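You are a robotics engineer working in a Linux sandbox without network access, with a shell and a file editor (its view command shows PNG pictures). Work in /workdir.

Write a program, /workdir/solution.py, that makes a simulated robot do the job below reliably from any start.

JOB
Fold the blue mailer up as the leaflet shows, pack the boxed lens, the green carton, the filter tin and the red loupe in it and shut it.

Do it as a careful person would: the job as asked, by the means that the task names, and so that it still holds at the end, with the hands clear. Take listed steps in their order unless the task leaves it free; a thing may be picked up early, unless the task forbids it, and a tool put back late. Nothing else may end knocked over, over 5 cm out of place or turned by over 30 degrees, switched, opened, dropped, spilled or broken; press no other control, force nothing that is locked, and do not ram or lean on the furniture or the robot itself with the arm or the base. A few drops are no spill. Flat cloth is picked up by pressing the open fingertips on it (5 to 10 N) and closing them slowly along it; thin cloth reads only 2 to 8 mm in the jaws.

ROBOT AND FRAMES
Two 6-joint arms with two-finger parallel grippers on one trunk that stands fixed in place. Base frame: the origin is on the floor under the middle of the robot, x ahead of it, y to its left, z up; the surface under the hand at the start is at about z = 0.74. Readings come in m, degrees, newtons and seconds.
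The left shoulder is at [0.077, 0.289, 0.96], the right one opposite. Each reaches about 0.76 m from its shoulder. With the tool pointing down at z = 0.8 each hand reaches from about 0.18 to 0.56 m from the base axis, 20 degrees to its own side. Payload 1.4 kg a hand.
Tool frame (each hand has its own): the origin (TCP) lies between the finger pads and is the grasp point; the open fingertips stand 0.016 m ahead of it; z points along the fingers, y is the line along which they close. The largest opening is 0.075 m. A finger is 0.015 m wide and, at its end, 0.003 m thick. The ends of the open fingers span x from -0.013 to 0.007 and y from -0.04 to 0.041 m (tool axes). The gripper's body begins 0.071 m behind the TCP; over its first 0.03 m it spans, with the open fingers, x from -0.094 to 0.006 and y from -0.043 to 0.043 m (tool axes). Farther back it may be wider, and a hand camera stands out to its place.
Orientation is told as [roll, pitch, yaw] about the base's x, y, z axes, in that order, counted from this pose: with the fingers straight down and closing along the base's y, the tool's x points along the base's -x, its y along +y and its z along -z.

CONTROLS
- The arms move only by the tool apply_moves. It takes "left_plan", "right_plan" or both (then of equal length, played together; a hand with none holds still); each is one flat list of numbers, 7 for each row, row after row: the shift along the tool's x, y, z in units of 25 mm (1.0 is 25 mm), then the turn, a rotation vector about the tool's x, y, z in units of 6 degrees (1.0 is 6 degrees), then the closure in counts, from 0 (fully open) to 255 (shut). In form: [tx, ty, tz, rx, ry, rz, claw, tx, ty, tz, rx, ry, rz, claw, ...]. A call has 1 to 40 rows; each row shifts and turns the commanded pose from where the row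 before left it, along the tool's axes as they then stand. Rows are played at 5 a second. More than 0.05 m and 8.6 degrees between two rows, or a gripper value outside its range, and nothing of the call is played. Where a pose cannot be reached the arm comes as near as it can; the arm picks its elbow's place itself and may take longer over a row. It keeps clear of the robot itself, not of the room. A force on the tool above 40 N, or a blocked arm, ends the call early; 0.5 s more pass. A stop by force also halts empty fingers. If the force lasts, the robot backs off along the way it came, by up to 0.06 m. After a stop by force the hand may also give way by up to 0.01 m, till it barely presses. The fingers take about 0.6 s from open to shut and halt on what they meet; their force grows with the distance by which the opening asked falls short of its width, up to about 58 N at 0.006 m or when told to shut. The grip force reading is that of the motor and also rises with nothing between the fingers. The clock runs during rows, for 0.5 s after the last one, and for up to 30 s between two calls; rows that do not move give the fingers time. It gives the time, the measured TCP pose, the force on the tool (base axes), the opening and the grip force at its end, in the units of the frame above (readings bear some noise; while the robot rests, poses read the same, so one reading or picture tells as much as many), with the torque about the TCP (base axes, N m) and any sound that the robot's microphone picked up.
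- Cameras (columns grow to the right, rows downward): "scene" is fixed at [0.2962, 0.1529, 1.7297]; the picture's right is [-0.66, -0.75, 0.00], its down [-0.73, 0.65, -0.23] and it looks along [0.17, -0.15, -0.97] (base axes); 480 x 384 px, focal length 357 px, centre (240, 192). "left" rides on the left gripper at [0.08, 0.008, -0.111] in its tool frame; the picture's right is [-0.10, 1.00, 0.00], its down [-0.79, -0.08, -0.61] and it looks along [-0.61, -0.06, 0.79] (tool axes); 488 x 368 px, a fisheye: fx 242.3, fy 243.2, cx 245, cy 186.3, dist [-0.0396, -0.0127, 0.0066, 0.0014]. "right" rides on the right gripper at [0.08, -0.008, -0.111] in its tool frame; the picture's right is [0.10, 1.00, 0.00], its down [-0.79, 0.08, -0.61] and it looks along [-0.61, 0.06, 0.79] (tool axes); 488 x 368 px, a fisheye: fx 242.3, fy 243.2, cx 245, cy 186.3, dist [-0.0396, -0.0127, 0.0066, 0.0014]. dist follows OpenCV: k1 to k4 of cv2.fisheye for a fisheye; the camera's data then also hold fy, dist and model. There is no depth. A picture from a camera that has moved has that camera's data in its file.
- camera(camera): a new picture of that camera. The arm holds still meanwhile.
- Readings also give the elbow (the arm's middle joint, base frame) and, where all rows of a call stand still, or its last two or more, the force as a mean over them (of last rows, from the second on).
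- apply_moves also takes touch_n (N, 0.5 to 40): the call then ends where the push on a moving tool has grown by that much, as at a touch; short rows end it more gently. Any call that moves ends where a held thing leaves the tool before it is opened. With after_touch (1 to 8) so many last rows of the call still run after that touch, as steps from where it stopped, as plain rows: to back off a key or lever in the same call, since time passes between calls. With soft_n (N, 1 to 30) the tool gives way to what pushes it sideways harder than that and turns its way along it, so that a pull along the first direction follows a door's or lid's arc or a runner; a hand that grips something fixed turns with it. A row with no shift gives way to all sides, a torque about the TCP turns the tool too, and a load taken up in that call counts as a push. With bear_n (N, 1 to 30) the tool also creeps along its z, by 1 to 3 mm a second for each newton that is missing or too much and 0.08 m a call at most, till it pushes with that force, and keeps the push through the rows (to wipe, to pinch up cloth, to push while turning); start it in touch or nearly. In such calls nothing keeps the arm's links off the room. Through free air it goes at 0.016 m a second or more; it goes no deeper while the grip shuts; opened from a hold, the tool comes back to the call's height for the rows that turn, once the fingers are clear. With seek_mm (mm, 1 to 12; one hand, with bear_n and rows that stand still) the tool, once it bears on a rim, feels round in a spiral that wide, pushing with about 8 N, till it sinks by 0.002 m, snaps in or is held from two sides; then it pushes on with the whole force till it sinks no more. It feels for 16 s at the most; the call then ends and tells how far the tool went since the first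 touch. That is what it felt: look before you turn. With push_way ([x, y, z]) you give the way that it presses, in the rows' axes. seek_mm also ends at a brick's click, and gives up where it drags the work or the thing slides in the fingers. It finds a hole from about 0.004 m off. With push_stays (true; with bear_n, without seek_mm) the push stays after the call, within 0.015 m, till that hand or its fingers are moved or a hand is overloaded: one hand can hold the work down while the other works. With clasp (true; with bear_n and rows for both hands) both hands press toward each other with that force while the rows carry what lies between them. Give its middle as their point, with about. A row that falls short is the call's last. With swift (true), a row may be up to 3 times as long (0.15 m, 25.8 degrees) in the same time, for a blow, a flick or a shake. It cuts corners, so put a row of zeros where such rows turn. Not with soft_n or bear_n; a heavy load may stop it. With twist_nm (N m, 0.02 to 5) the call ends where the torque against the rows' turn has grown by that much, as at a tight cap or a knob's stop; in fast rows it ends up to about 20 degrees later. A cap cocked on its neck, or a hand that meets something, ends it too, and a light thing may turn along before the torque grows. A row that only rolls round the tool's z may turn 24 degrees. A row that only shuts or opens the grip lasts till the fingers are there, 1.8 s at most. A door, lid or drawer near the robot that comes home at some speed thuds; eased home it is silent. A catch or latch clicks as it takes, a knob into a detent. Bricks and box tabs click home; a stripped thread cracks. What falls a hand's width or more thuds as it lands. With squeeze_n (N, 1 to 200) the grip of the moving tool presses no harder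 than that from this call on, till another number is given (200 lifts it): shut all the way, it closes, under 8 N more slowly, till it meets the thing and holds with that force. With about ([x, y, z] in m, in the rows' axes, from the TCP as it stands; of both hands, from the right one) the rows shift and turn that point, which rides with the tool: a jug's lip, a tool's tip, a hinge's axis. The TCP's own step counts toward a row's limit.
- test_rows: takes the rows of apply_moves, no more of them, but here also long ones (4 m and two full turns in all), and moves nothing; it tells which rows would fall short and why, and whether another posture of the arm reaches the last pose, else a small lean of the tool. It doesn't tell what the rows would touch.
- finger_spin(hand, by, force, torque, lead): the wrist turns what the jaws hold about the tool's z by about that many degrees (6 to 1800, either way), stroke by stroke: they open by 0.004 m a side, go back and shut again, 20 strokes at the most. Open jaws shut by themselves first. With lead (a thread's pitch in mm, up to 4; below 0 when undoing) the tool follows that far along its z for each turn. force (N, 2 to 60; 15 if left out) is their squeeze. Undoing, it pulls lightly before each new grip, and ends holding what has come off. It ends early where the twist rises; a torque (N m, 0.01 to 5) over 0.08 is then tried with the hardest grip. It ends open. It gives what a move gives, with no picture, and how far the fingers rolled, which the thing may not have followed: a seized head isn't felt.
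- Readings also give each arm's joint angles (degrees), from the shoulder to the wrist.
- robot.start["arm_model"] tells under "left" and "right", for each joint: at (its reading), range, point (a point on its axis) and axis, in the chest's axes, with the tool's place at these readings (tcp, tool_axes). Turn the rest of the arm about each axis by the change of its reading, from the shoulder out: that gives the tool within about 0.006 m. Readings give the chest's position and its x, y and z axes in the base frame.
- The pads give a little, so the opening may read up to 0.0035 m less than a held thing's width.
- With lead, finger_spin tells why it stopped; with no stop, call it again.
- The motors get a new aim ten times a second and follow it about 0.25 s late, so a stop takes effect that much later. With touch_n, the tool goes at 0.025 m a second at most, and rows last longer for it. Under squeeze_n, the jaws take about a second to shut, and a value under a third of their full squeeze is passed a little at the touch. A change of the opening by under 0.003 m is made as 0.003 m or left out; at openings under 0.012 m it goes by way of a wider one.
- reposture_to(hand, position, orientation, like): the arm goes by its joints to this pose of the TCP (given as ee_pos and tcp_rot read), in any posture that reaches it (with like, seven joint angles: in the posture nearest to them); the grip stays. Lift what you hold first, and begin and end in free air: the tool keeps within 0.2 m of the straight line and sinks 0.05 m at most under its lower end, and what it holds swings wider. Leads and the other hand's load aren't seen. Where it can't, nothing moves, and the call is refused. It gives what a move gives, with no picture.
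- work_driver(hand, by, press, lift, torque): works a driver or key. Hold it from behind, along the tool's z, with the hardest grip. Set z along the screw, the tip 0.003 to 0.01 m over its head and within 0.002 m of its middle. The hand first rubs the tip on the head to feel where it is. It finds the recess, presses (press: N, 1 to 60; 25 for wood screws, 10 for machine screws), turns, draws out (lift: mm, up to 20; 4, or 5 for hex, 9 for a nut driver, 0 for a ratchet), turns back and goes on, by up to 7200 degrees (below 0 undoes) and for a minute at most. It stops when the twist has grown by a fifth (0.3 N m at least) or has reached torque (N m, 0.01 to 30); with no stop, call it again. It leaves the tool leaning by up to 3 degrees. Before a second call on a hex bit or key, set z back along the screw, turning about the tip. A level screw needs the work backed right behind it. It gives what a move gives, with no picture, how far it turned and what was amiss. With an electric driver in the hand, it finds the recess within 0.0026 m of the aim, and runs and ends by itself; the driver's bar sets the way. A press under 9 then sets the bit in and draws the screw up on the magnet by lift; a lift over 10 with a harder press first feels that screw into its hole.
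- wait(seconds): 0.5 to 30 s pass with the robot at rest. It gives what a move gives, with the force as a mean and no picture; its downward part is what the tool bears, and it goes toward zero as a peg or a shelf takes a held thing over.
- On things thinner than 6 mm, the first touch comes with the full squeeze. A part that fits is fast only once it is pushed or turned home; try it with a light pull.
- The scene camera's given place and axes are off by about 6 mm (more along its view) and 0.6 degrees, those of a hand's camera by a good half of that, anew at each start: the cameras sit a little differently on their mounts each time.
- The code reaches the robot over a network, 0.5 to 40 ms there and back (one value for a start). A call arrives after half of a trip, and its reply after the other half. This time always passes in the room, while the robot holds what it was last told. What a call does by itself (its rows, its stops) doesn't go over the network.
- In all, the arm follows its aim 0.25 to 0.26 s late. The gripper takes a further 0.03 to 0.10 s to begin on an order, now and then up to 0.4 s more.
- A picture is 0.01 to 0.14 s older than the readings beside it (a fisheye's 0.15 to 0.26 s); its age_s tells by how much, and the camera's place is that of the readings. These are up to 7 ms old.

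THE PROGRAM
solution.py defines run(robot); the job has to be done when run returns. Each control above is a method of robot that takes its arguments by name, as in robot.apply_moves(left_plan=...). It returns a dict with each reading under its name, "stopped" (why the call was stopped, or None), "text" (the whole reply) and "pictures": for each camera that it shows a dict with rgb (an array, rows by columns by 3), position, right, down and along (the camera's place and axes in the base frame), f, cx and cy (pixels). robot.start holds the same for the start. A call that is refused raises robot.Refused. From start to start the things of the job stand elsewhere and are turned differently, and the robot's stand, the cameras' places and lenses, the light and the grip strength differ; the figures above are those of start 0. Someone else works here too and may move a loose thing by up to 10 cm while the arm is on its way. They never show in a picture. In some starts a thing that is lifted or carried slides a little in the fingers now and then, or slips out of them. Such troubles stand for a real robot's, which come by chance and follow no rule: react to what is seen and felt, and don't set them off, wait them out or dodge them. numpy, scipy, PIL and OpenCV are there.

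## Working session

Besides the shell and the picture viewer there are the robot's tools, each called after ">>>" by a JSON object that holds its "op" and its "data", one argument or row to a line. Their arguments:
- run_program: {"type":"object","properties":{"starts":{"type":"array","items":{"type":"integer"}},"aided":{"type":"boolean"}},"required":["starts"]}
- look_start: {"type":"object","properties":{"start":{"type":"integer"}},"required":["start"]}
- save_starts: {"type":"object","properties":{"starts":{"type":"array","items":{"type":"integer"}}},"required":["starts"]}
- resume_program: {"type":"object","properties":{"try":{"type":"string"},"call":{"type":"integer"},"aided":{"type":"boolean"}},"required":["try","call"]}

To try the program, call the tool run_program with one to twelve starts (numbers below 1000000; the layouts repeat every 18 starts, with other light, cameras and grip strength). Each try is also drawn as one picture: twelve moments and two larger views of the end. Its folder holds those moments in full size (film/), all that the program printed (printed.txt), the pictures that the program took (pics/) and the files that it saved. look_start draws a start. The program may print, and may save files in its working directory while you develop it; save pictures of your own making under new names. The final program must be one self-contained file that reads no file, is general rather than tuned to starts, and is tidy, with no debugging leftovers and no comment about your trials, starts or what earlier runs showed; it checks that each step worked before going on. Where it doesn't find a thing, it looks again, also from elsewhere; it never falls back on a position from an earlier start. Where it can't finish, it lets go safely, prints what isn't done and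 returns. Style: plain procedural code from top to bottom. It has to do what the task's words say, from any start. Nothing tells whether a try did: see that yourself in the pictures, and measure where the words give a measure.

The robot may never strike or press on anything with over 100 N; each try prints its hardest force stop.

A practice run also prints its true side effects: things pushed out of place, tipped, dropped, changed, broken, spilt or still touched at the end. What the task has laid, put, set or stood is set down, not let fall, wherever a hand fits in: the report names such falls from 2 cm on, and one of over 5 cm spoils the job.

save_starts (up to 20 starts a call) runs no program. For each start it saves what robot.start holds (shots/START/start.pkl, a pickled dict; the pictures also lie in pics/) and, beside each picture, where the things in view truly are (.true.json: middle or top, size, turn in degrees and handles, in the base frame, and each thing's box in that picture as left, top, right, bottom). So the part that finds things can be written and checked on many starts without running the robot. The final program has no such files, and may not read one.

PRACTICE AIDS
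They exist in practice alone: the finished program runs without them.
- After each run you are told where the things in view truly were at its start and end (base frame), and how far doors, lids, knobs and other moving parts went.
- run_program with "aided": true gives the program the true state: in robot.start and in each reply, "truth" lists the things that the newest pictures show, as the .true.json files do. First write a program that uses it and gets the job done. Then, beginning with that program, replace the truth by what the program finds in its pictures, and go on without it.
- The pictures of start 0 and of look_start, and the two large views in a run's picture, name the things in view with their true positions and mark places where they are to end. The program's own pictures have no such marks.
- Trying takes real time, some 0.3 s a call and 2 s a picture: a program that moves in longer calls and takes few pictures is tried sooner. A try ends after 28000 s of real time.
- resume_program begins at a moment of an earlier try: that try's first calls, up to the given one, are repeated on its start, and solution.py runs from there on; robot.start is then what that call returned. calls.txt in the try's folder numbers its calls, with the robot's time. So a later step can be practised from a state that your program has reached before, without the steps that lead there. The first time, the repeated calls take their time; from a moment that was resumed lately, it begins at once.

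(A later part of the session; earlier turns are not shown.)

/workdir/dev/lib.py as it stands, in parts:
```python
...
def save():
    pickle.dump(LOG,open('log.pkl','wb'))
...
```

>>> {"op": "run_program", "data": {
  "starts": [174,175,176,177,178,179],
  "aided": false
}}

```text
start 174: the program ran to its end; ended at 1882 s after 794 calls; force stops 0; side effects: none; picture: runs/141_start174/film.png
truly, at the start (base frame, m): blue mailer middle [0.416, -0.07, 0.741], turned 75.0 degrees; boxed lens middle [0.382, 0.319, 0.753], turned 64.0 degrees; blue mailer inside top [0.412, -0.069, 0.743], turned 75.0 degrees; green carton middle [0.492, 0.244, 0.751], turned -17.0 degrees; filter tin middle [0.239, -0.294, 0.75], turned -136.0 degrees; red loupe middle [0.409, -0.34, 0.754], turned 98.0 degrees; blue mailer left wall top middle [0.376, -0.219, 0.741], turned to 0.0 degrees (shut 90.0, open 0.0); blue mailer left outer wall middle [0.385, -0.188, 0.741], turned to -0.0 degrees (shut 90.0, open 0.0); blue mailer left inner wall middle [0.368, -0.25, 0.741], turned to 0.0 degrees (shut 90.0, open 0.0); blue mailer left back ear middle [0.302, -0.159, 0.741], turned to 0.0 degrees (shut 90.0, open 0.0); blue mailer left front ear middle [0.47, -0.204, 0.741], turned to -0.0 degrees (shut 90.0, open 0.0); blue mailer left lid wing middle [0.22, -0.124, 0.741], turned to 0.0 degrees (shut 90.0, open 0.0); blue mailer back wall middle [0.331, -0.047, 0.741], turned to -0.0 degrees (shut 90.0, open 0.0); blue mailer right lid wing middle [0.273, 0.076, 0.741], turned to 0.0 degrees (shut 90.0, open 0.0); blue mailer right back ear middle [0.362, 0.065, 0.741], turned to 0.0 degrees (shut 90.0, open 0.0); blue mailer lid middle [0.248, -0.024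, 0.741], turned to -0.0 degrees (shut 90.0, open 0.0)
truly, at the end (base frame, m): blue mailer middle [0.407, 0.003, 0.741], turned -91.0 degrees; boxed lens middle [0.436, 0.027, 0.756], turned -3.0 degrees; blue mailer inside top [0.411, 0.002, 0.743], turned -91.0 degrees; green carton middle [0.434, -0.025, 0.754], turned 178.0 degrees; filter tin middle [0.386, 0.029, 0.753], turned -175.0 degrees; red loupe middle [0.383, -0.027, 0.757], turned -172.0 degrees; blue mailer left wall top middle [0.409, 0.093, 0.8], turned to 88.9 degrees (shut 90.0, open 0.0); blue mailer right wall top middle [0.405, -0.088, 0.8], turned to 81.2 degrees (shut 90.0, open 0.0); blue mailer left outer wall middle [0.409, 0.096, 0.771], turned to 89.5 degrees (shut 90.0, open 0.0); blue mailer right outer wall middle [0.405, -0.091, 0.771], turned to 89.6 degrees (shut 90.0, open 0.0); blue mailer left inner wall middle [0.409, 0.089, 0.771], turned to 90.4 degrees (shut 90.0, open 0.0); blue mailer right inner wall middle [0.405, -0.084, 0.772], turned to 98.0 degrees (shut 90.0, open 0.0); blue mailer left lid wing middle [0.409, 0.08, 0.776], turned to 103.3 degrees (shut 90.0, open 0.0); blue mailer right lid wing middle [0.406, -0.075, 0.776], turned to 103.1 degrees (shut 90.0, open 0.0); blue mailer front wall middle [0.348, 0.004, 0.77], turned to 89.5 degrees (shut 90.0, open 0.0); blue mailer tuck flap middle [0.354, 0.004, 0.769], turned to 96.0 degrees (shut 90.0, open 0.0)
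truly, parts that move: blue mailer left wall top turns from 90 (shut) to 0 (open) degrees: 0 at the start, 0 to 99.6 on the way, 88.9 at the end; blue mailer left outer wall turns from 90 (shut) to 0 (open) degrees: -0 at the start, -0 to 90.7 on the way, 89.5 at the end; blue mailer left inner wall turns from 90 (shut) to 0 (open) degrees: 0 at the start, 0 to 110.7 on the way, 90.4 at the end; blue mailer left back ear turns from 90 (shut) to 0 (open) degrees: 0 at the start, 0 to 172 on the way, 89.5 at the end; blue mailer left front ear turns from 90 (shut) to 0 (open) degrees: -0 at the start, -51.8 to 169.5 on the way, 89.5 at the end; blue mailer left lid wing turns from 90 (shut) to 0 (open) degrees: 0 at the start, 0 to 172 on the way, 103.3 at the end; blue mailer back wall turns from 90 (shut) to 0 (open) degrees: -0 at the start, -0 to 134 on the way, 91.2 at the end; blue mailer right lid wing turns from 90 (shut) to 0 (open) degrees: 0 at the start, -0.5 to 172 on the way, 103.1 at the end
The mailer is folded, packed and shut.

start 175: the program ran to its end; ended at 1931 s after 831 calls; force stops 0; side effects: none; picture: runs/141_start175/film.png
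truly, at the start (base frame, m): blue mailer middle [0.325, 0.035, 0.741], turned -69.0 degrees; boxed lens middle [0.545, 0.278, 0.753], turned 35.0 degrees; blue mailer inside top [0.329, 0.036, 0.743], turned -69.0 degrees; green carton middle [0.374, 0.357, 0.751], turned 43.0 degrees; filter tin middle [0.401, -0.243, 0.75], turned -48.0 degrees; red loupe middle [0.264, -0.294, 0.754], turned 16.0 degrees; blue mailer left outer wall middle [0.281, 0.149, 0.741], turned to -0.0 degrees (shut 90.0, open 0.0); blue mailer left wall top middle [0.27, 0.179, 0.741], turned to 0.0 degrees (shut 90.0, open 0.0); blue mailer left back ear middle [0.365, 0.174, 0.741], turned to 0.0 degrees (shut 90.0, open 0.0); blue mailer left inner wall middle [0.259, 0.209, 0.741], turned to 0.0 degrees (shut 90.0, open 0.0); blue mailer left front ear middle [0.203, 0.112, 0.741], turned to -0.0 degrees (shut 90.0, open 0.0); blue mailer back wall middle [0.408, 0.066, 0.741], turned to -0.0 degrees (shut 90.0, open 0.0); blue mailer front wall middle [0.243, 0.003, 0.741], turned to 0.0 degrees (shut 90.0, open 0.0); blue mailer right front ear middle [0.285, -0.105, 0.741], turned to -0.0 degrees (shut 90.0, open 0.0); blue mailer left lid wing middle [0.452, 0.194, 0.741], turned to 0.0 degrees (shut 90.0, open 0.0); blue mailer right outer wall middle [0.369, -0.08, 0.741], turned to -0.0 degrees (shut 90.0, open 0.0)
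truly, at the end (base frame, m): blue mailer middle [0.388, -0.013, 0.741], turned -92.0 degrees; boxed lens middle [0.419, 0.013, 0.756], turned 177.0 degrees; blue mailer inside top [0.392, -0.013, 0.743], turned -92.0 degrees; green carton middle [0.415, -0.04, 0.754], turned -4.0 degrees; filter tin middle [0.368, 0.019, 0.753], turned 96.0 degrees; red loupe middle [0.364, -0.041, 0.757], turned -124.0 degrees; blue mailer right wall top middle [0.384, -0.103, 0.8], turned to 85.7 degrees (shut 90.0, open 0.0); blue mailer left wall top middle [0.391, 0.077, 0.8], turned to 89.9 degrees (shut 90.0, open 0.0); blue mailer right outer wall middle [0.384, -0.106, 0.771], turned to 89.5 degrees (shut 90.0, open 0.0); blue mailer left outer wall middle [0.391, 0.081, 0.771], turned to 89.5 degrees (shut 90.0, open 0.0); blue mailer right inner wall middle [0.384, -0.099, 0.772], turned to 93.6 degrees (shut 90.0, open 0.0); blue mailer left inner wall middle [0.391, 0.074, 0.771], turned to 89.4 degrees (shut 90.0, open 0.0); blue mailer right lid wing middle [0.385, -0.09, 0.776], turned to 103.1 degrees (shut 90.0, open 0.0); blue mailer left lid wing middle [0.391, 0.066, 0.776], turned to 99.9 degrees (shut 90.0, open 0.0); blue mailer front wall middle [0.328, -0.01, 0.77], turned to 89.5 degrees (shut 90.0, open 0.0); blue mailer lid middle [0.388, -0.013, 0.797], turned to 91.4 degrees (shut 90.0, open 0.0)
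truly, parts that move: blue mailer left outer wall turns from 90 (shut) to 0 (open) degrees: -0 at the start, -0 to 90.7 on the way, 89.5 at the end; blue mailer left wall top turns from 90 (shut) to 0 (open) degrees: 0 at the start, 0 to 99 on the way, 89.9 at the end; blue mailer left back ear turns from 90 (shut) to 0 (open) degrees: 0 at the start, -0.1 to 172 on the way, 89.5 at the end; blue mailer left inner wall turns from 90 (shut) to 0 (open) degrees: 0 at the start, 0 to 108.8 on the way, 89.4 at the end; blue mailer left front ear turns from 90 (shut) to 0 (open) degrees: -0 at the start, -78.9 to 170.6 on the way, 89.5 at the end; blue mailer back wall turns from 90 (shut) to 0 (open) degrees: -0 at the start, -0.1 to 133.9 on the way, 91.3 at the end; blue mailer front wall turns from 90 (shut) to 0 (open) degrees: 0 at the start, 0 to 161.8 on the way, 89.5 at the end; blue mailer right front ear turns from 90 (shut) to 0 (open) degrees: -0 at the start, -78.9 to 170.8 on the way, 89.5 at the end
The mailer is folded, packed and shut.

start 176: the program ran to its end; ended at 1821 s after 786 calls; force stops 0; side effects: none; picture: runs/141_start176/film.png
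truly, at the start (base frame, m): blue mailer middle [0.432, -0.122, 0.741], turned 0.0 degrees; boxed lens middle [0.39, 0.236, 0.753], turned -85.0 degrees; blue mailer inside top [0.432, -0.118, 0.743], turned 0.0 degrees; green carton middle [0.289, 0.302, 0.751], turned -104.0 degrees; filter tin middle [0.349, -0.301, 0.75], turned 94.0 degrees; red loupe middle [0.322, -0.437, 0.754], turned 65.0 degrees; blue mailer left lid wing middle [0.328, 0.054, 0.741], turned to 0.0 degrees (shut 90.0, open 0.0); blue mailer front wall middle [0.432, -0.21, 0.741], turned to 0.0 degrees (shut 90.0, open 0.0); blue mailer left front ear middle [0.316, -0.209, 0.741], turned to -0.0 degrees (shut 90.0, open 0.0); blue mailer left back ear middle [0.316, -0.035, 0.741], turned to 0.0 degrees (shut 90.0, open 0.0); blue mailer left outer wall middle [0.309, -0.122, 0.741], turned to -0.0 degrees (shut 90.0, open 0.0); blue mailer left wall top middle [0.277, -0.122, 0.741], turned to -0.0 degrees (shut 90.0, open 0.0); blue mailer lid middle [0.432, 0.053, 0.741], turned to -0.0 degrees (shut 90.0, open 0.0); blue mailer tuck flap middle [0.431, 0.135, 0.741], turned to -0.0 degrees (shut 90.0, open 0.0); blue mailer right front ear middle [0.548, -0.208, 0.741], turned to -0.0 degrees (shut 90.0, open 0.0); blue mailer left inner wall middle [0.245, -0.122, 0.741], turned to -0.0 degrees (shut 90.0, open 0.0)
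truly, at the end (base frame, m): blue mailer middle [0.4, -0.011, 0.741], turned -95.0 degrees; boxed lens middle [0.426, 0.012, 0.756], turned -6.0 degrees; blue mailer inside top [0.404, -0.012, 0.743], turned -95.0 degrees; green carton middle [0.419, -0.041, 0.754], turned -6.0 degrees; filter tin middle [0.377, 0.016, 0.753], turned -10.0 degrees; red loupe middle [0.368, -0.039, 0.757], turned 162.0 degrees; blue mailer right wall top middle [0.392, -0.101, 0.799], turned to 90.7 degrees (shut 90.0, open 0.0); blue mailer left wall top middle [0.407, 0.078, 0.8], turned to 89.9 degrees (shut 90.0, open 0.0); blue mailer right outer wall middle [0.392, -0.105, 0.771], turned to 89.5 degrees (shut 90.0, open 0.0); blue mailer right inner wall middle [0.392, -0.098, 0.771], turned to 88.6 degrees (shut 90.0, open 0.0); blue mailer left outer wall middle [0.407, 0.082, 0.771], turned to 89.5 degrees (shut 90.0, open 0.0); blue mailer right lid wing middle [0.393, -0.088, 0.776], turned to 103.1 degrees (shut 90.0, open 0.0); blue mailer left inner wall middle [0.407, 0.075, 0.771], turned to 89.4 degrees (shut 90.0, open 0.0); blue mailer left lid wing middle [0.406, 0.065, 0.776], turned to 103.3 degrees (shut 90.0, open 0.0); blue mailer lid middle [0.4, -0.011, 0.797], turned to 91.2 degrees (shut 90.0, open 0.0); blue mailer front wall middle [0.34, -0.006, 0.77], turned to 89.4 degrees (shut 90.0, open 0.0)
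truly, parts that move: blue mailer left lid wing turns from 90 (shut) to 0 (open) degrees: 0 at the start, -1.4 to 172 on the way, 103.3 at the end; blue mailer front wall turns from 90 (shut) to 0 (open) degrees: 0 at the start, 0 to 161.5 on the way, 89.4 at the end; blue mailer left front ear turns from 90 (shut) to 0 (open) degrees: -0 at the start, -77.9 to 170 on the way, 89.5 at the end; blue mailer left back ear turns from 90 (shut) to 0 (open) degrees: 0 at the start, -1.4 to 172 on the way, 89.5 at the end; blue mailer left outer wall turns from 90 (shut) to 0 (open) degrees: -0 at the start, -0 to 91 on the way, 89.5 at the end; blue mailer left wall top turns from 90 (shut) to 0 (open) degrees: -0 at the start, -0.1 to 99.2 on the way, 89.9 at the end; blue mailer lid turns from 90 (shut) to 0 (open) degrees: -0 at the start, -1.6 to 91.2 on the way, 91.2 at the end; blue mailer tuck flap turns from 90 (shut) to 0 (open) degrees: -0 at the start, -0 to 172 on the way, 96.2 at the end
Trying to fold the tuck flap: the left arm fell short of a pose.
The mailer is folded, packed and shut.

start 177: the program ran to its end; ended at 2043 s after 844 calls; force stops 0; side effects: none; picture: runs/141_start177/film.png
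truly, at the start (base frame, m): blue mailer middle [0.409, -0.049, 0.741], turned -109.0 degrees; boxed lens middle [0.576, 0.228, 0.753], turned -111.0 degrees; blue mailer inside top [0.413, -0.05, 0.743], turned -109.0 degrees; green carton middle [0.465, 0.236, 0.751], turned 135.0 degrees; filter tin middle [0.616, -0.313, 0.75], turned -62.0 degrees; red loupe middle [0.442, -0.297, 0.754], turned 111.0 degrees; blue mailer right inner wall middle [0.348, -0.225, 0.741], turned to 0.0 degrees (shut 90.0, open 0.0); blue mailer right wall top middle [0.358, -0.195, 0.741], turned to 0.0 degrees (shut 90.0, open 0.0); blue mailer left front ear middle [0.366, 0.09, 0.741], turned to -0.0 degrees (shut 90.0, open 0.0); blue mailer left inner wall middle [0.471, 0.128, 0.741], turned to 0.0 degrees (shut 90.0, open 0.0); blue mailer right outer wall middle [0.369, -0.164, 0.741], turned to -0.0 degrees (shut 90.0, open 0.0); blue mailer left wall top middle [0.46, 0.098, 0.741], turned to 0.0 degrees (shut 90.0, open 0.0); blue mailer right front ear middle [0.289, -0.13, 0.741], turned to -0.0 degrees (shut 90.0, open 0.0)
truly, at the end (base frame, m): blue mailer middle [0.42, 0.0, 0.741], turned -95.0 degrees; boxed lens middle [0.452, 0.024, 0.756], turned -5.0 degrees; blue mailer inside top [0.424, 0.0, 0.743], turned -95.0 degrees; green carton middle [0.445, -0.027, 0.754], turned -6.0 degrees; filter tin middle [0.401, 0.03, 0.753], turned 40.0 degrees; red loupe middle [0.39, -0.027, 0.757], turned -174.0 degrees; blue mailer right wall top middle [0.412, -0.09, 0.8], turned to 89.6 degrees (shut 90.0, open 0.0); blue mailer left wall top middle [0.427, 0.09, 0.8], turned to 90.0 degrees (shut 90.0, open 0.0); blue mailer right outer wall middle [0.412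, -0.093, 0.771], turned to 89.5 degrees (shut 90.0, open 0.0); blue mailer left outer wall middle [0.427, 0.093, 0.771], turned to 89.5 degrees (shut 90.0, open 0.0); blue mailer right inner wall middle [0.412, -0.086, 0.771], turned to 89.7 degrees (shut 90.0, open 0.0); blue mailer left inner wall middle [0.427, 0.086, 0.771], turned to 89.3 degrees (shut 90.0, open 0.0); blue mailer left lid wing middle [0.426, 0.078, 0.776], turned to 100.1 degrees (shut 90.0, open 0.0); blue mailer right lid wing middle [0.413, -0.077, 0.776], turned to 103.1 degrees (shut 90.0, open 0.0); blue mailer front wall middle [0.36, 0.005, 0.77], turned to 89.4 degrees (shut 90.0, open 0.0); blue mailer tuck flap middle [0.367, 0.005, 0.769], turned to 96.0 degrees (shut 90.0, open 0.0)
truly, parts that move: blue mailer right inner wall turns from 90 (shut) to 0 (open) degrees: 0 at the start, -0.3 to 108.2 on the way, 89.7 at the end; blue mailer right wall top turns from 90 (shut) to 0 (open) degrees: 0 at the start, -0.4 to 98.1 on the way, 89.6 at the end; blue mailer left front ear turns from 90 (shut) to 0 (open) degrees: -0 at the start, -65.8 to 169.4 on the way, 89.5 at the end; blue mailer left inner wall turns from 90 (shut) to 0 (open) degrees: 0 at the start, 0 to 109.6 on the way, 89.3 at the end; blue mailer right outer wall turns from 90 (shut) to 0 (open) degrees: -0 at the start, -0 to 91.1 on the way, 89.5 at the end; blue mailer left wall top turns from 90 (shut) to 0 (open) degrees: 0 at the start, -0.2 to 99.3 on the way, 90 at the end; blue mailer right front ear turns from 90 (shut) to 0 (open) degrees: -0 at the start, -65.8 to 170.1 on the way, 89.5 at the end; blue mailer left outer wall turns from 90 (shut) to 0 (open) degrees: -0 at the start, -0 to 90.8 on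 the way, 89.5 at the end
Trying to clear the boxed lens away: the boxed lens is no longer where it was.
Pushing the mailer: a pose is out of the left arm's reach.
The mailer is folded, packed and shut.

start 178: the program ran to its end; ended at 1915 s after 811 calls; force stops 0; side effects: none; picture: runs/141_start178/film.png
truly, at the start (base frame, m): blue mailer middle [0.458, -0.103, 0.741], turned -117.0 degrees; boxed lens middle [0.385, 0.156, 0.753], turned -27.0 degrees; blue mailer inside top [0.462, -0.105, 0.743], turned -117.0 degrees; green carton middle [0.488, 0.23, 0.751], turned -111.0 degrees; filter tin middle [0.571, -0.542, 0.75], turned -114.0 degrees; red loupe middle [0.411, -0.41, 0.754], turned 66.0 degrees; blue mailer front wall middle [0.38, -0.063, 0.741], turned to 0.0 degrees (shut 90.0, open 0.0); blue mailer left front ear middle [0.434, 0.04, 0.741], turned to -0.0 degrees (shut 90.0, open 0.0); blue mailer right front ear middle [0.328, -0.166, 0.741], turned to -0.0 degrees (shut 90.0, open 0.0); blue mailer right inner wall middle [0.373, -0.269, 0.741], turned to 0.0 degrees (shut 90.0, open 0.0); blue mailer right wall top middle [0.387, -0.241, 0.741], turned to 0.0 degrees (shut 90.0, open 0.0); blue mailer right outer wall middle [0.402, -0.212, 0.741], turned to -0.0 degrees (shut 90.0, open 0.0); blue mailer right back ear middle [0.482, -0.246, 0.741], turned to 0.0 degrees (shut 90.0, open 0.0); blue mailer left outer wall middle [0.514, 0.006, 0.741], turned to -0.0 degrees (shut 90.0, open 0.0); blue mailer left wall top middle [0.529, 0.035, 0.741], turned to 0.0 degrees (shut 90.0, open 0.0); blue mailer left inner wall middle [0.544, 0.063, 0.741], turned to 0.0 degrees (shut 90.0, open 0.0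)
truly, at the end (base frame, m): blue mailer middle [0.416, -0.004, 0.741], turned -93.0 degrees; boxed lens middle [0.447, 0.022, 0.756], turned 175.0 degrees; blue mailer inside top [0.42, -0.004, 0.743], turned -93.0 degrees; green carton middle [0.44, -0.03, 0.754], turned 176.0 degrees; filter tin middle [0.396, 0.026, 0.753], turned -98.0 degrees; red loupe middle [0.389, -0.034, 0.757], turned 164.0 degrees; blue mailer right wall top middle [0.411, -0.094, 0.8], turned to 88.2 degrees (shut 90.0, open 0.0); blue mailer right outer wall middle [0.411, -0.097, 0.771], turned to 89.5 degrees (shut 90.0, open 0.0); blue mailer left wall top middle [0.42, 0.086, 0.8], turned to 89.4 degrees (shut 90.0, open 0.0); blue mailer right inner wall middle [0.411, -0.09, 0.771], turned to 91.1 degrees (shut 90.0, open 0.0); blue mailer left outer wall middle [0.421, 0.089, 0.771], turned to 89.5 degrees (shut 90.0, open 0.0); blue mailer right lid wing middle [0.412, -0.081, 0.776], turned to 103.1 degrees (shut 90.0, open 0.0); blue mailer left inner wall middle [0.42, 0.082, 0.771], turned to 89.9 degrees (shut 90.0, open 0.0); blue mailer left lid wing middle [0.42, 0.074, 0.776], turned to 101.7 degrees (shut 90.0, open 0.0); blue mailer lid middle [0.416, -0.004, 0.797], turned to 91.3 degrees (shut 90.0, open 0.0); blue mailer front wall middle [0.356, -0.001, 0.77], turned to 89.5 degrees (shut 90.0, open 0.0)
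truly, parts that move: blue mailer front wall turns from 90 (shut) to 0 (open) degrees: 0 at the start, 0 to 161.4 on the way, 89.5 at the end; blue mailer left front ear turns from 90 (shut) to 0 (open) degrees: -0 at the start, -77.4 to 170.6 on the way, 89.5 at the end; blue mailer right front ear turns from 90 (shut) to 0 (open) degrees: -0 at the start, -77.4 to 170.3 on the way, 89.5 at the end; blue mailer right inner wall turns from 90 (shut) to 0 (open) degrees: 0 at the start, -0.1 to 102.2 on the way, 91.1 at the end; blue mailer right wall top turns from 90 (shut) to 0 (open) degrees: 0 at the start, -0.1 to 98.5 on the way, 88.2 at the end; blue mailer right outer wall turns from 90 (shut) to 0 (open) degrees: -0 at the start, -0.8 to 90.8 on the way, 89.5 at the end; blue mailer right back ear turns from 90 (shut) to 0 (open) degrees: 0 at the start, 0 to 172 on the way, 89.5 at the end; blue mailer left outer wall turns from 90 (shut) to 0 (open) degrees: -0 at the start, -0 to 90.6 on the way, 89.5 at the end
The mailer is folded, packed and shut.

start 179: the program ran to its end; ended at 1894 s after 776 calls; force stops 0; side effects: none; picture: runs/141_start179/film.png
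truly, at the start (base frame, m): blue mailer middle [0.51, -0.112, 0.741], turned 158.0 degrees; boxed lens middle [0.552, 0.288, 0.753], turned -171.0 degrees; blue mailer inside top [0.509, -0.116, 0.743], turned 158.0 degrees; green carton middle [0.597, 0.107, 0.751], turned -99.0 degrees; filter tin middle [0.416, -0.485, 0.75], turned -173.0 degrees; red loupe middle [0.64, -0.488, 0.754], turned -113.0 degrees; blue mailer right lid wing middle [0.348, -0.235, 0.741], turned to 0.0 degrees (shut 90.0, open 0.0); blue mailer right back ear middle [0.37, -0.148, 0.741], turned to 0.0 degrees (shut 90.0, open 0.0); blue mailer lid middle [0.444, -0.273, 0.741], turned to -0.0 degrees (shut 90.0, open 0.0); blue mailer tuck flap middle [0.412, -0.35, 0.741], turned to -0.0 degrees (shut 90.0, open 0.0); blue mailer back wall middle [0.477, -0.194, 0.741], turned to -0.0 degrees (shut 90.0, open 0.0); blue mailer right outer wall middle [0.397, -0.065, 0.741], turned to -0.0 degrees (shut 90.0, open 0.0); blue mailer right wall top middle [0.367, -0.053, 0.741], turned to -0.0 degrees (shut 90.0, open 0.0); blue mailer right inner wall middle [0.338, -0.041, 0.741], turned to -0.0 degrees (shut 90.0, open 0.0); blue mailer left lid wing middle [0.539, -0.314, 0.741], turned to 0.0 degrees (shut 90.0, open 0.0); blue mailer left back ear middle [0.585, -0.237, 0.741], turned to 0.0 degrees (shut 90.0, open 0.0)
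truly, at the end (base frame, m): blue mailer middle [0.423, 0.005, 0.741], turned -93.0 degrees; boxed lens middle [0.451, 0.031, 0.756], turned -4.0 degrees; blue mailer inside top [0.427, 0.005, 0.743], turned -93.0 degrees; green carton middle [0.447, -0.022, 0.754], turned 176.0 degrees; filter tin middle [0.403, 0.035, 0.753], turned -75.0 degrees; red loupe middle [0.4, -0.024, 0.757], turned -34.0 degrees; blue mailer left wall top middle [0.427, 0.095, 0.8], turned to 89.3 degrees (shut 90.0, open 0.0); blue mailer left outer wall middle [0.427, 0.098, 0.771], turned to 89.5 degrees (shut 90.0, open 0.0); blue mailer left inner wall middle [0.427, 0.091, 0.771], turned to 89.9 degrees (shut 90.0, open 0.0); blue mailer left lid wing middle [0.427, 0.082, 0.776], turned to 102.5 degrees (shut 90.0, open 0.0); blue mailer front wall middle [0.364, 0.008, 0.77], turned to 89.5 degrees (shut 90.0, open 0.0); blue mailer tuck flap middle [0.37, 0.007, 0.769], turned to 95.9 degrees (shut 90.0, open 0.0); blue mailer lid middle [0.423, 0.005, 0.797], turned to 91.2 degrees (shut 90.0, open 0.0); blue mailer back wall middle [0.481, 0.002, 0.771], turned to 91.2 degrees (shut 90.0, open 0.0)
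truly, parts that move: blue mailer right lid wing turns from 90 (shut) to 0 (open) degrees: 0 at the start, -0.8 to 172 on the way, 103.1 at the end; blue mailer right back ear turns from 90 (shut) to 0 (open) degrees: 0 at the start, -0.1 to 172 on the way, 89.5 at the end; blue mailer lid turns from 90 (shut) to 0 (open) degrees: -0 at the start, -0.1 to 91.5 on the way, 91.2 at the end; blue mailer tuck flap turns from 90 (shut) to 0 (open) degrees: -0 at the start, -0 to 172 on the way, 95.9 at the end; blue mailer back wall turns from 90 (shut) to 0 (open) degrees: -0 at the start, -0.3 to 132.8 on the way, 91.2 at the end; blue mailer right outer wall turns from 90 (shut) to 0 (open) degrees: -0 at the start, -0.8 to 90.9 on the way, 89.5 at the end; blue mailer right wall top turns from 90 (shut) to 0 (open) degrees: -0 at the start, -0.2 to 98 on the way, 89.9 at the end; blue mailer right inner wall turns from 90 (shut) to 0 (open) degrees: -0 at the start, -0.1 to 106.5 on the way, 89.4 at the end
The mailer is folded, packed and shut.
```

```bash
cd /workdir && cmp solution.py dev/solution_140.py && echo unchanged; ls runs/141_start174 runs/141_start174/film; for s in 174 175 176 177 178 179; do echo "== $s"; cat runs/141_start$s/printed.txt; ls runs/141_start$s/pics | tail -4; done; echo; for d in runs/140_start*; do echo "== $d"; cat $d/printed.txt; done
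```

```text
unchanged
runs/141_start174:
calls.txt
film
film.png
pics
printed.txt
solution.py

runs/141_start174/film:
00_0s.png
01_40s.png
02_97s.png
03_211s.png
04_274s.png
05_435s.png
06_606s.png
07_748s.png
08_925s.png
09_1273s.png
10_1571s.png
11_1882s.png
== 174
The mailer is folded, packed and shut.
827_left.json
827_left.png
857_right.json
857_right.png
== 175
The mailer is folded, packed and shut.
862_left.json
862_left.png
890_right.json
890_right.png
== 176
Trying to fold the tuck flap: the left arm fell short of a pose.
The mailer is folded, packed and shut.
817_left.json
817_left.png
847_right.json
847_right.png
== 177
Trying to clear the boxed lens away: the boxed lens is no longer where it was.
Pushing the mailer: a pose is out of the left arm's reach.
The mailer is folded, packed and shut.
878_left.json
878_left.png
907_right.json
907_right.png
== 178
The mailer is folded, packed and shut.
840_left.json
840_left.png
875_right.json
875_right.png
== 179
The mailer is folded, packed and shut.
802_left.json
802_left.png
837_right.json
837_right.png

== runs/140_start162
Trying to shut the lid: the lid has sprung up.
The mailer is folded, packed and shut.
== runs/140_start163
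Trying to clear the red loupe away: the red loupe is no longer where it was.
Trying to fold the tuck flap: the right arm fell short of a pose.
The mailer is folded, packed and shut.
== runs/140_start164
The mailer is folded, packed and shut.
== runs/140_start165
The mailer is folded, packed and shut.
== runs/140_start166
The mailer is folded, packed and shut.
== runs/140_start167
The mailer is folded, packed and shut.
== runs/140_start168
Trying to lock the left side: the left arm fell short of a pose.
The mailer is folded, packed and shut.
== runs/140_start169
Trying to clear the green carton away: the green carton is no longer where it was.
The mailer is folded, packed and shut.
== runs/140_start170
Trying to pack the filter tin: the fingers have not caught the filter tin squarely.
The mailer is folded, packed and shut.
== runs/140_start171
Trying to measure the arms: the left hand's camera does not see the mailer.
Trying to pack the boxed lens: the fingers have not caught the boxed lens squarely.
The mailer is folded, packed and shut.
== runs/140_start172
The mailer is folded, packed and shut.
== runs/140_start173
The mailer is folded, packed and shut.
```

View /workdir/runs/141_start174/film.png

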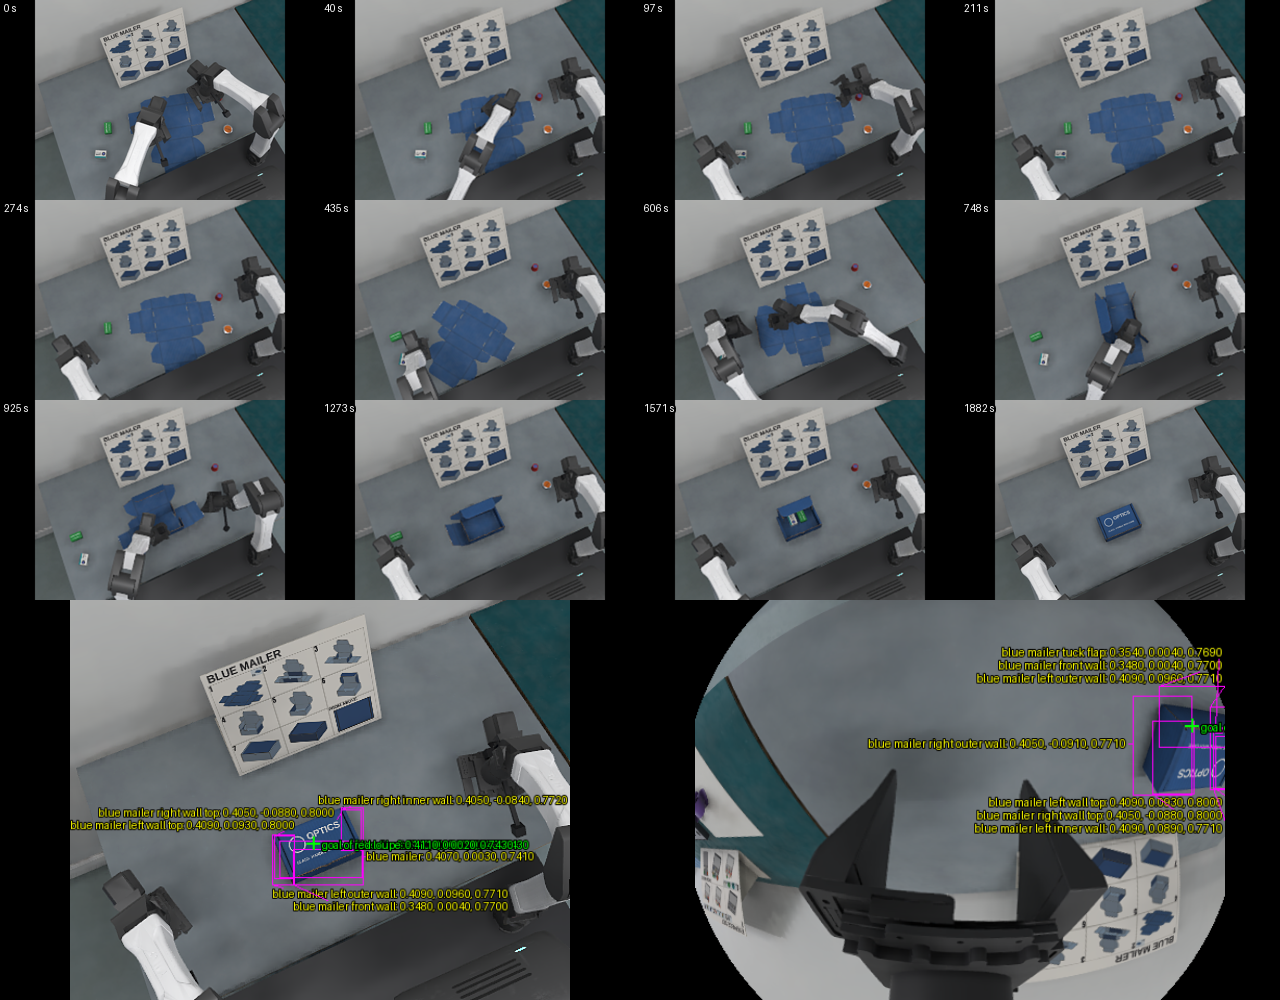

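```bash
cd /workdir && python3 - <<'E'
import glob
from PIL import Image, ImageDraw
W,H=480,384
out=Image.new('RGB',(3*W,2*H))
for i,s in enumerate(range(174,180)):
    f=sorted(glob.glob(f'runs/141_start{s}/film/*.png'))[-1]
    im=Image.open(f).convert('RGB').resize((W,H))
    ImageDraw.Draw(im).text((5,5),str(s),fill=(255,255,0))
    out.paste(im,((i%3)*W,(i//3)*H))
out.save('/tmp/ends_141.png')
E
```

```text
(no output)
```

View /tmp/ends_141.png

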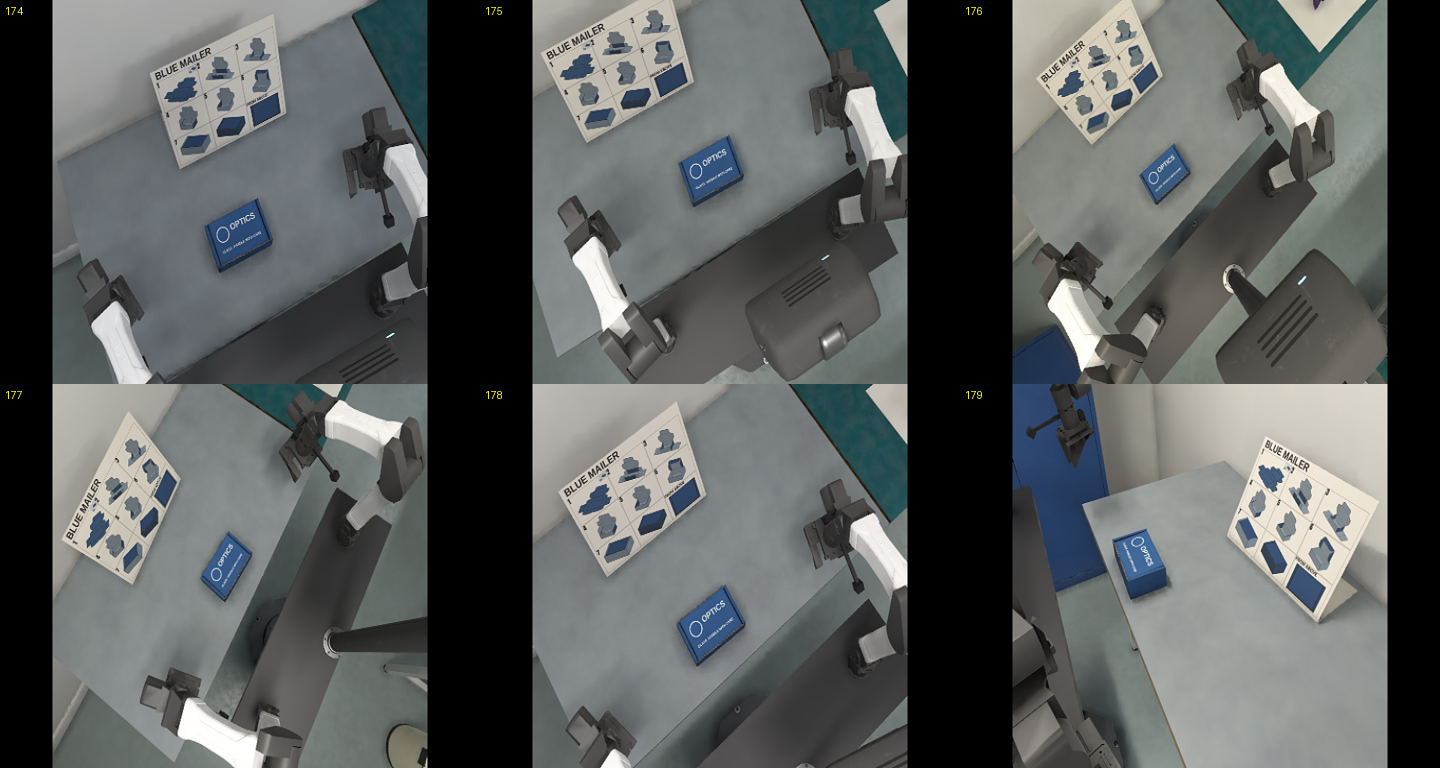

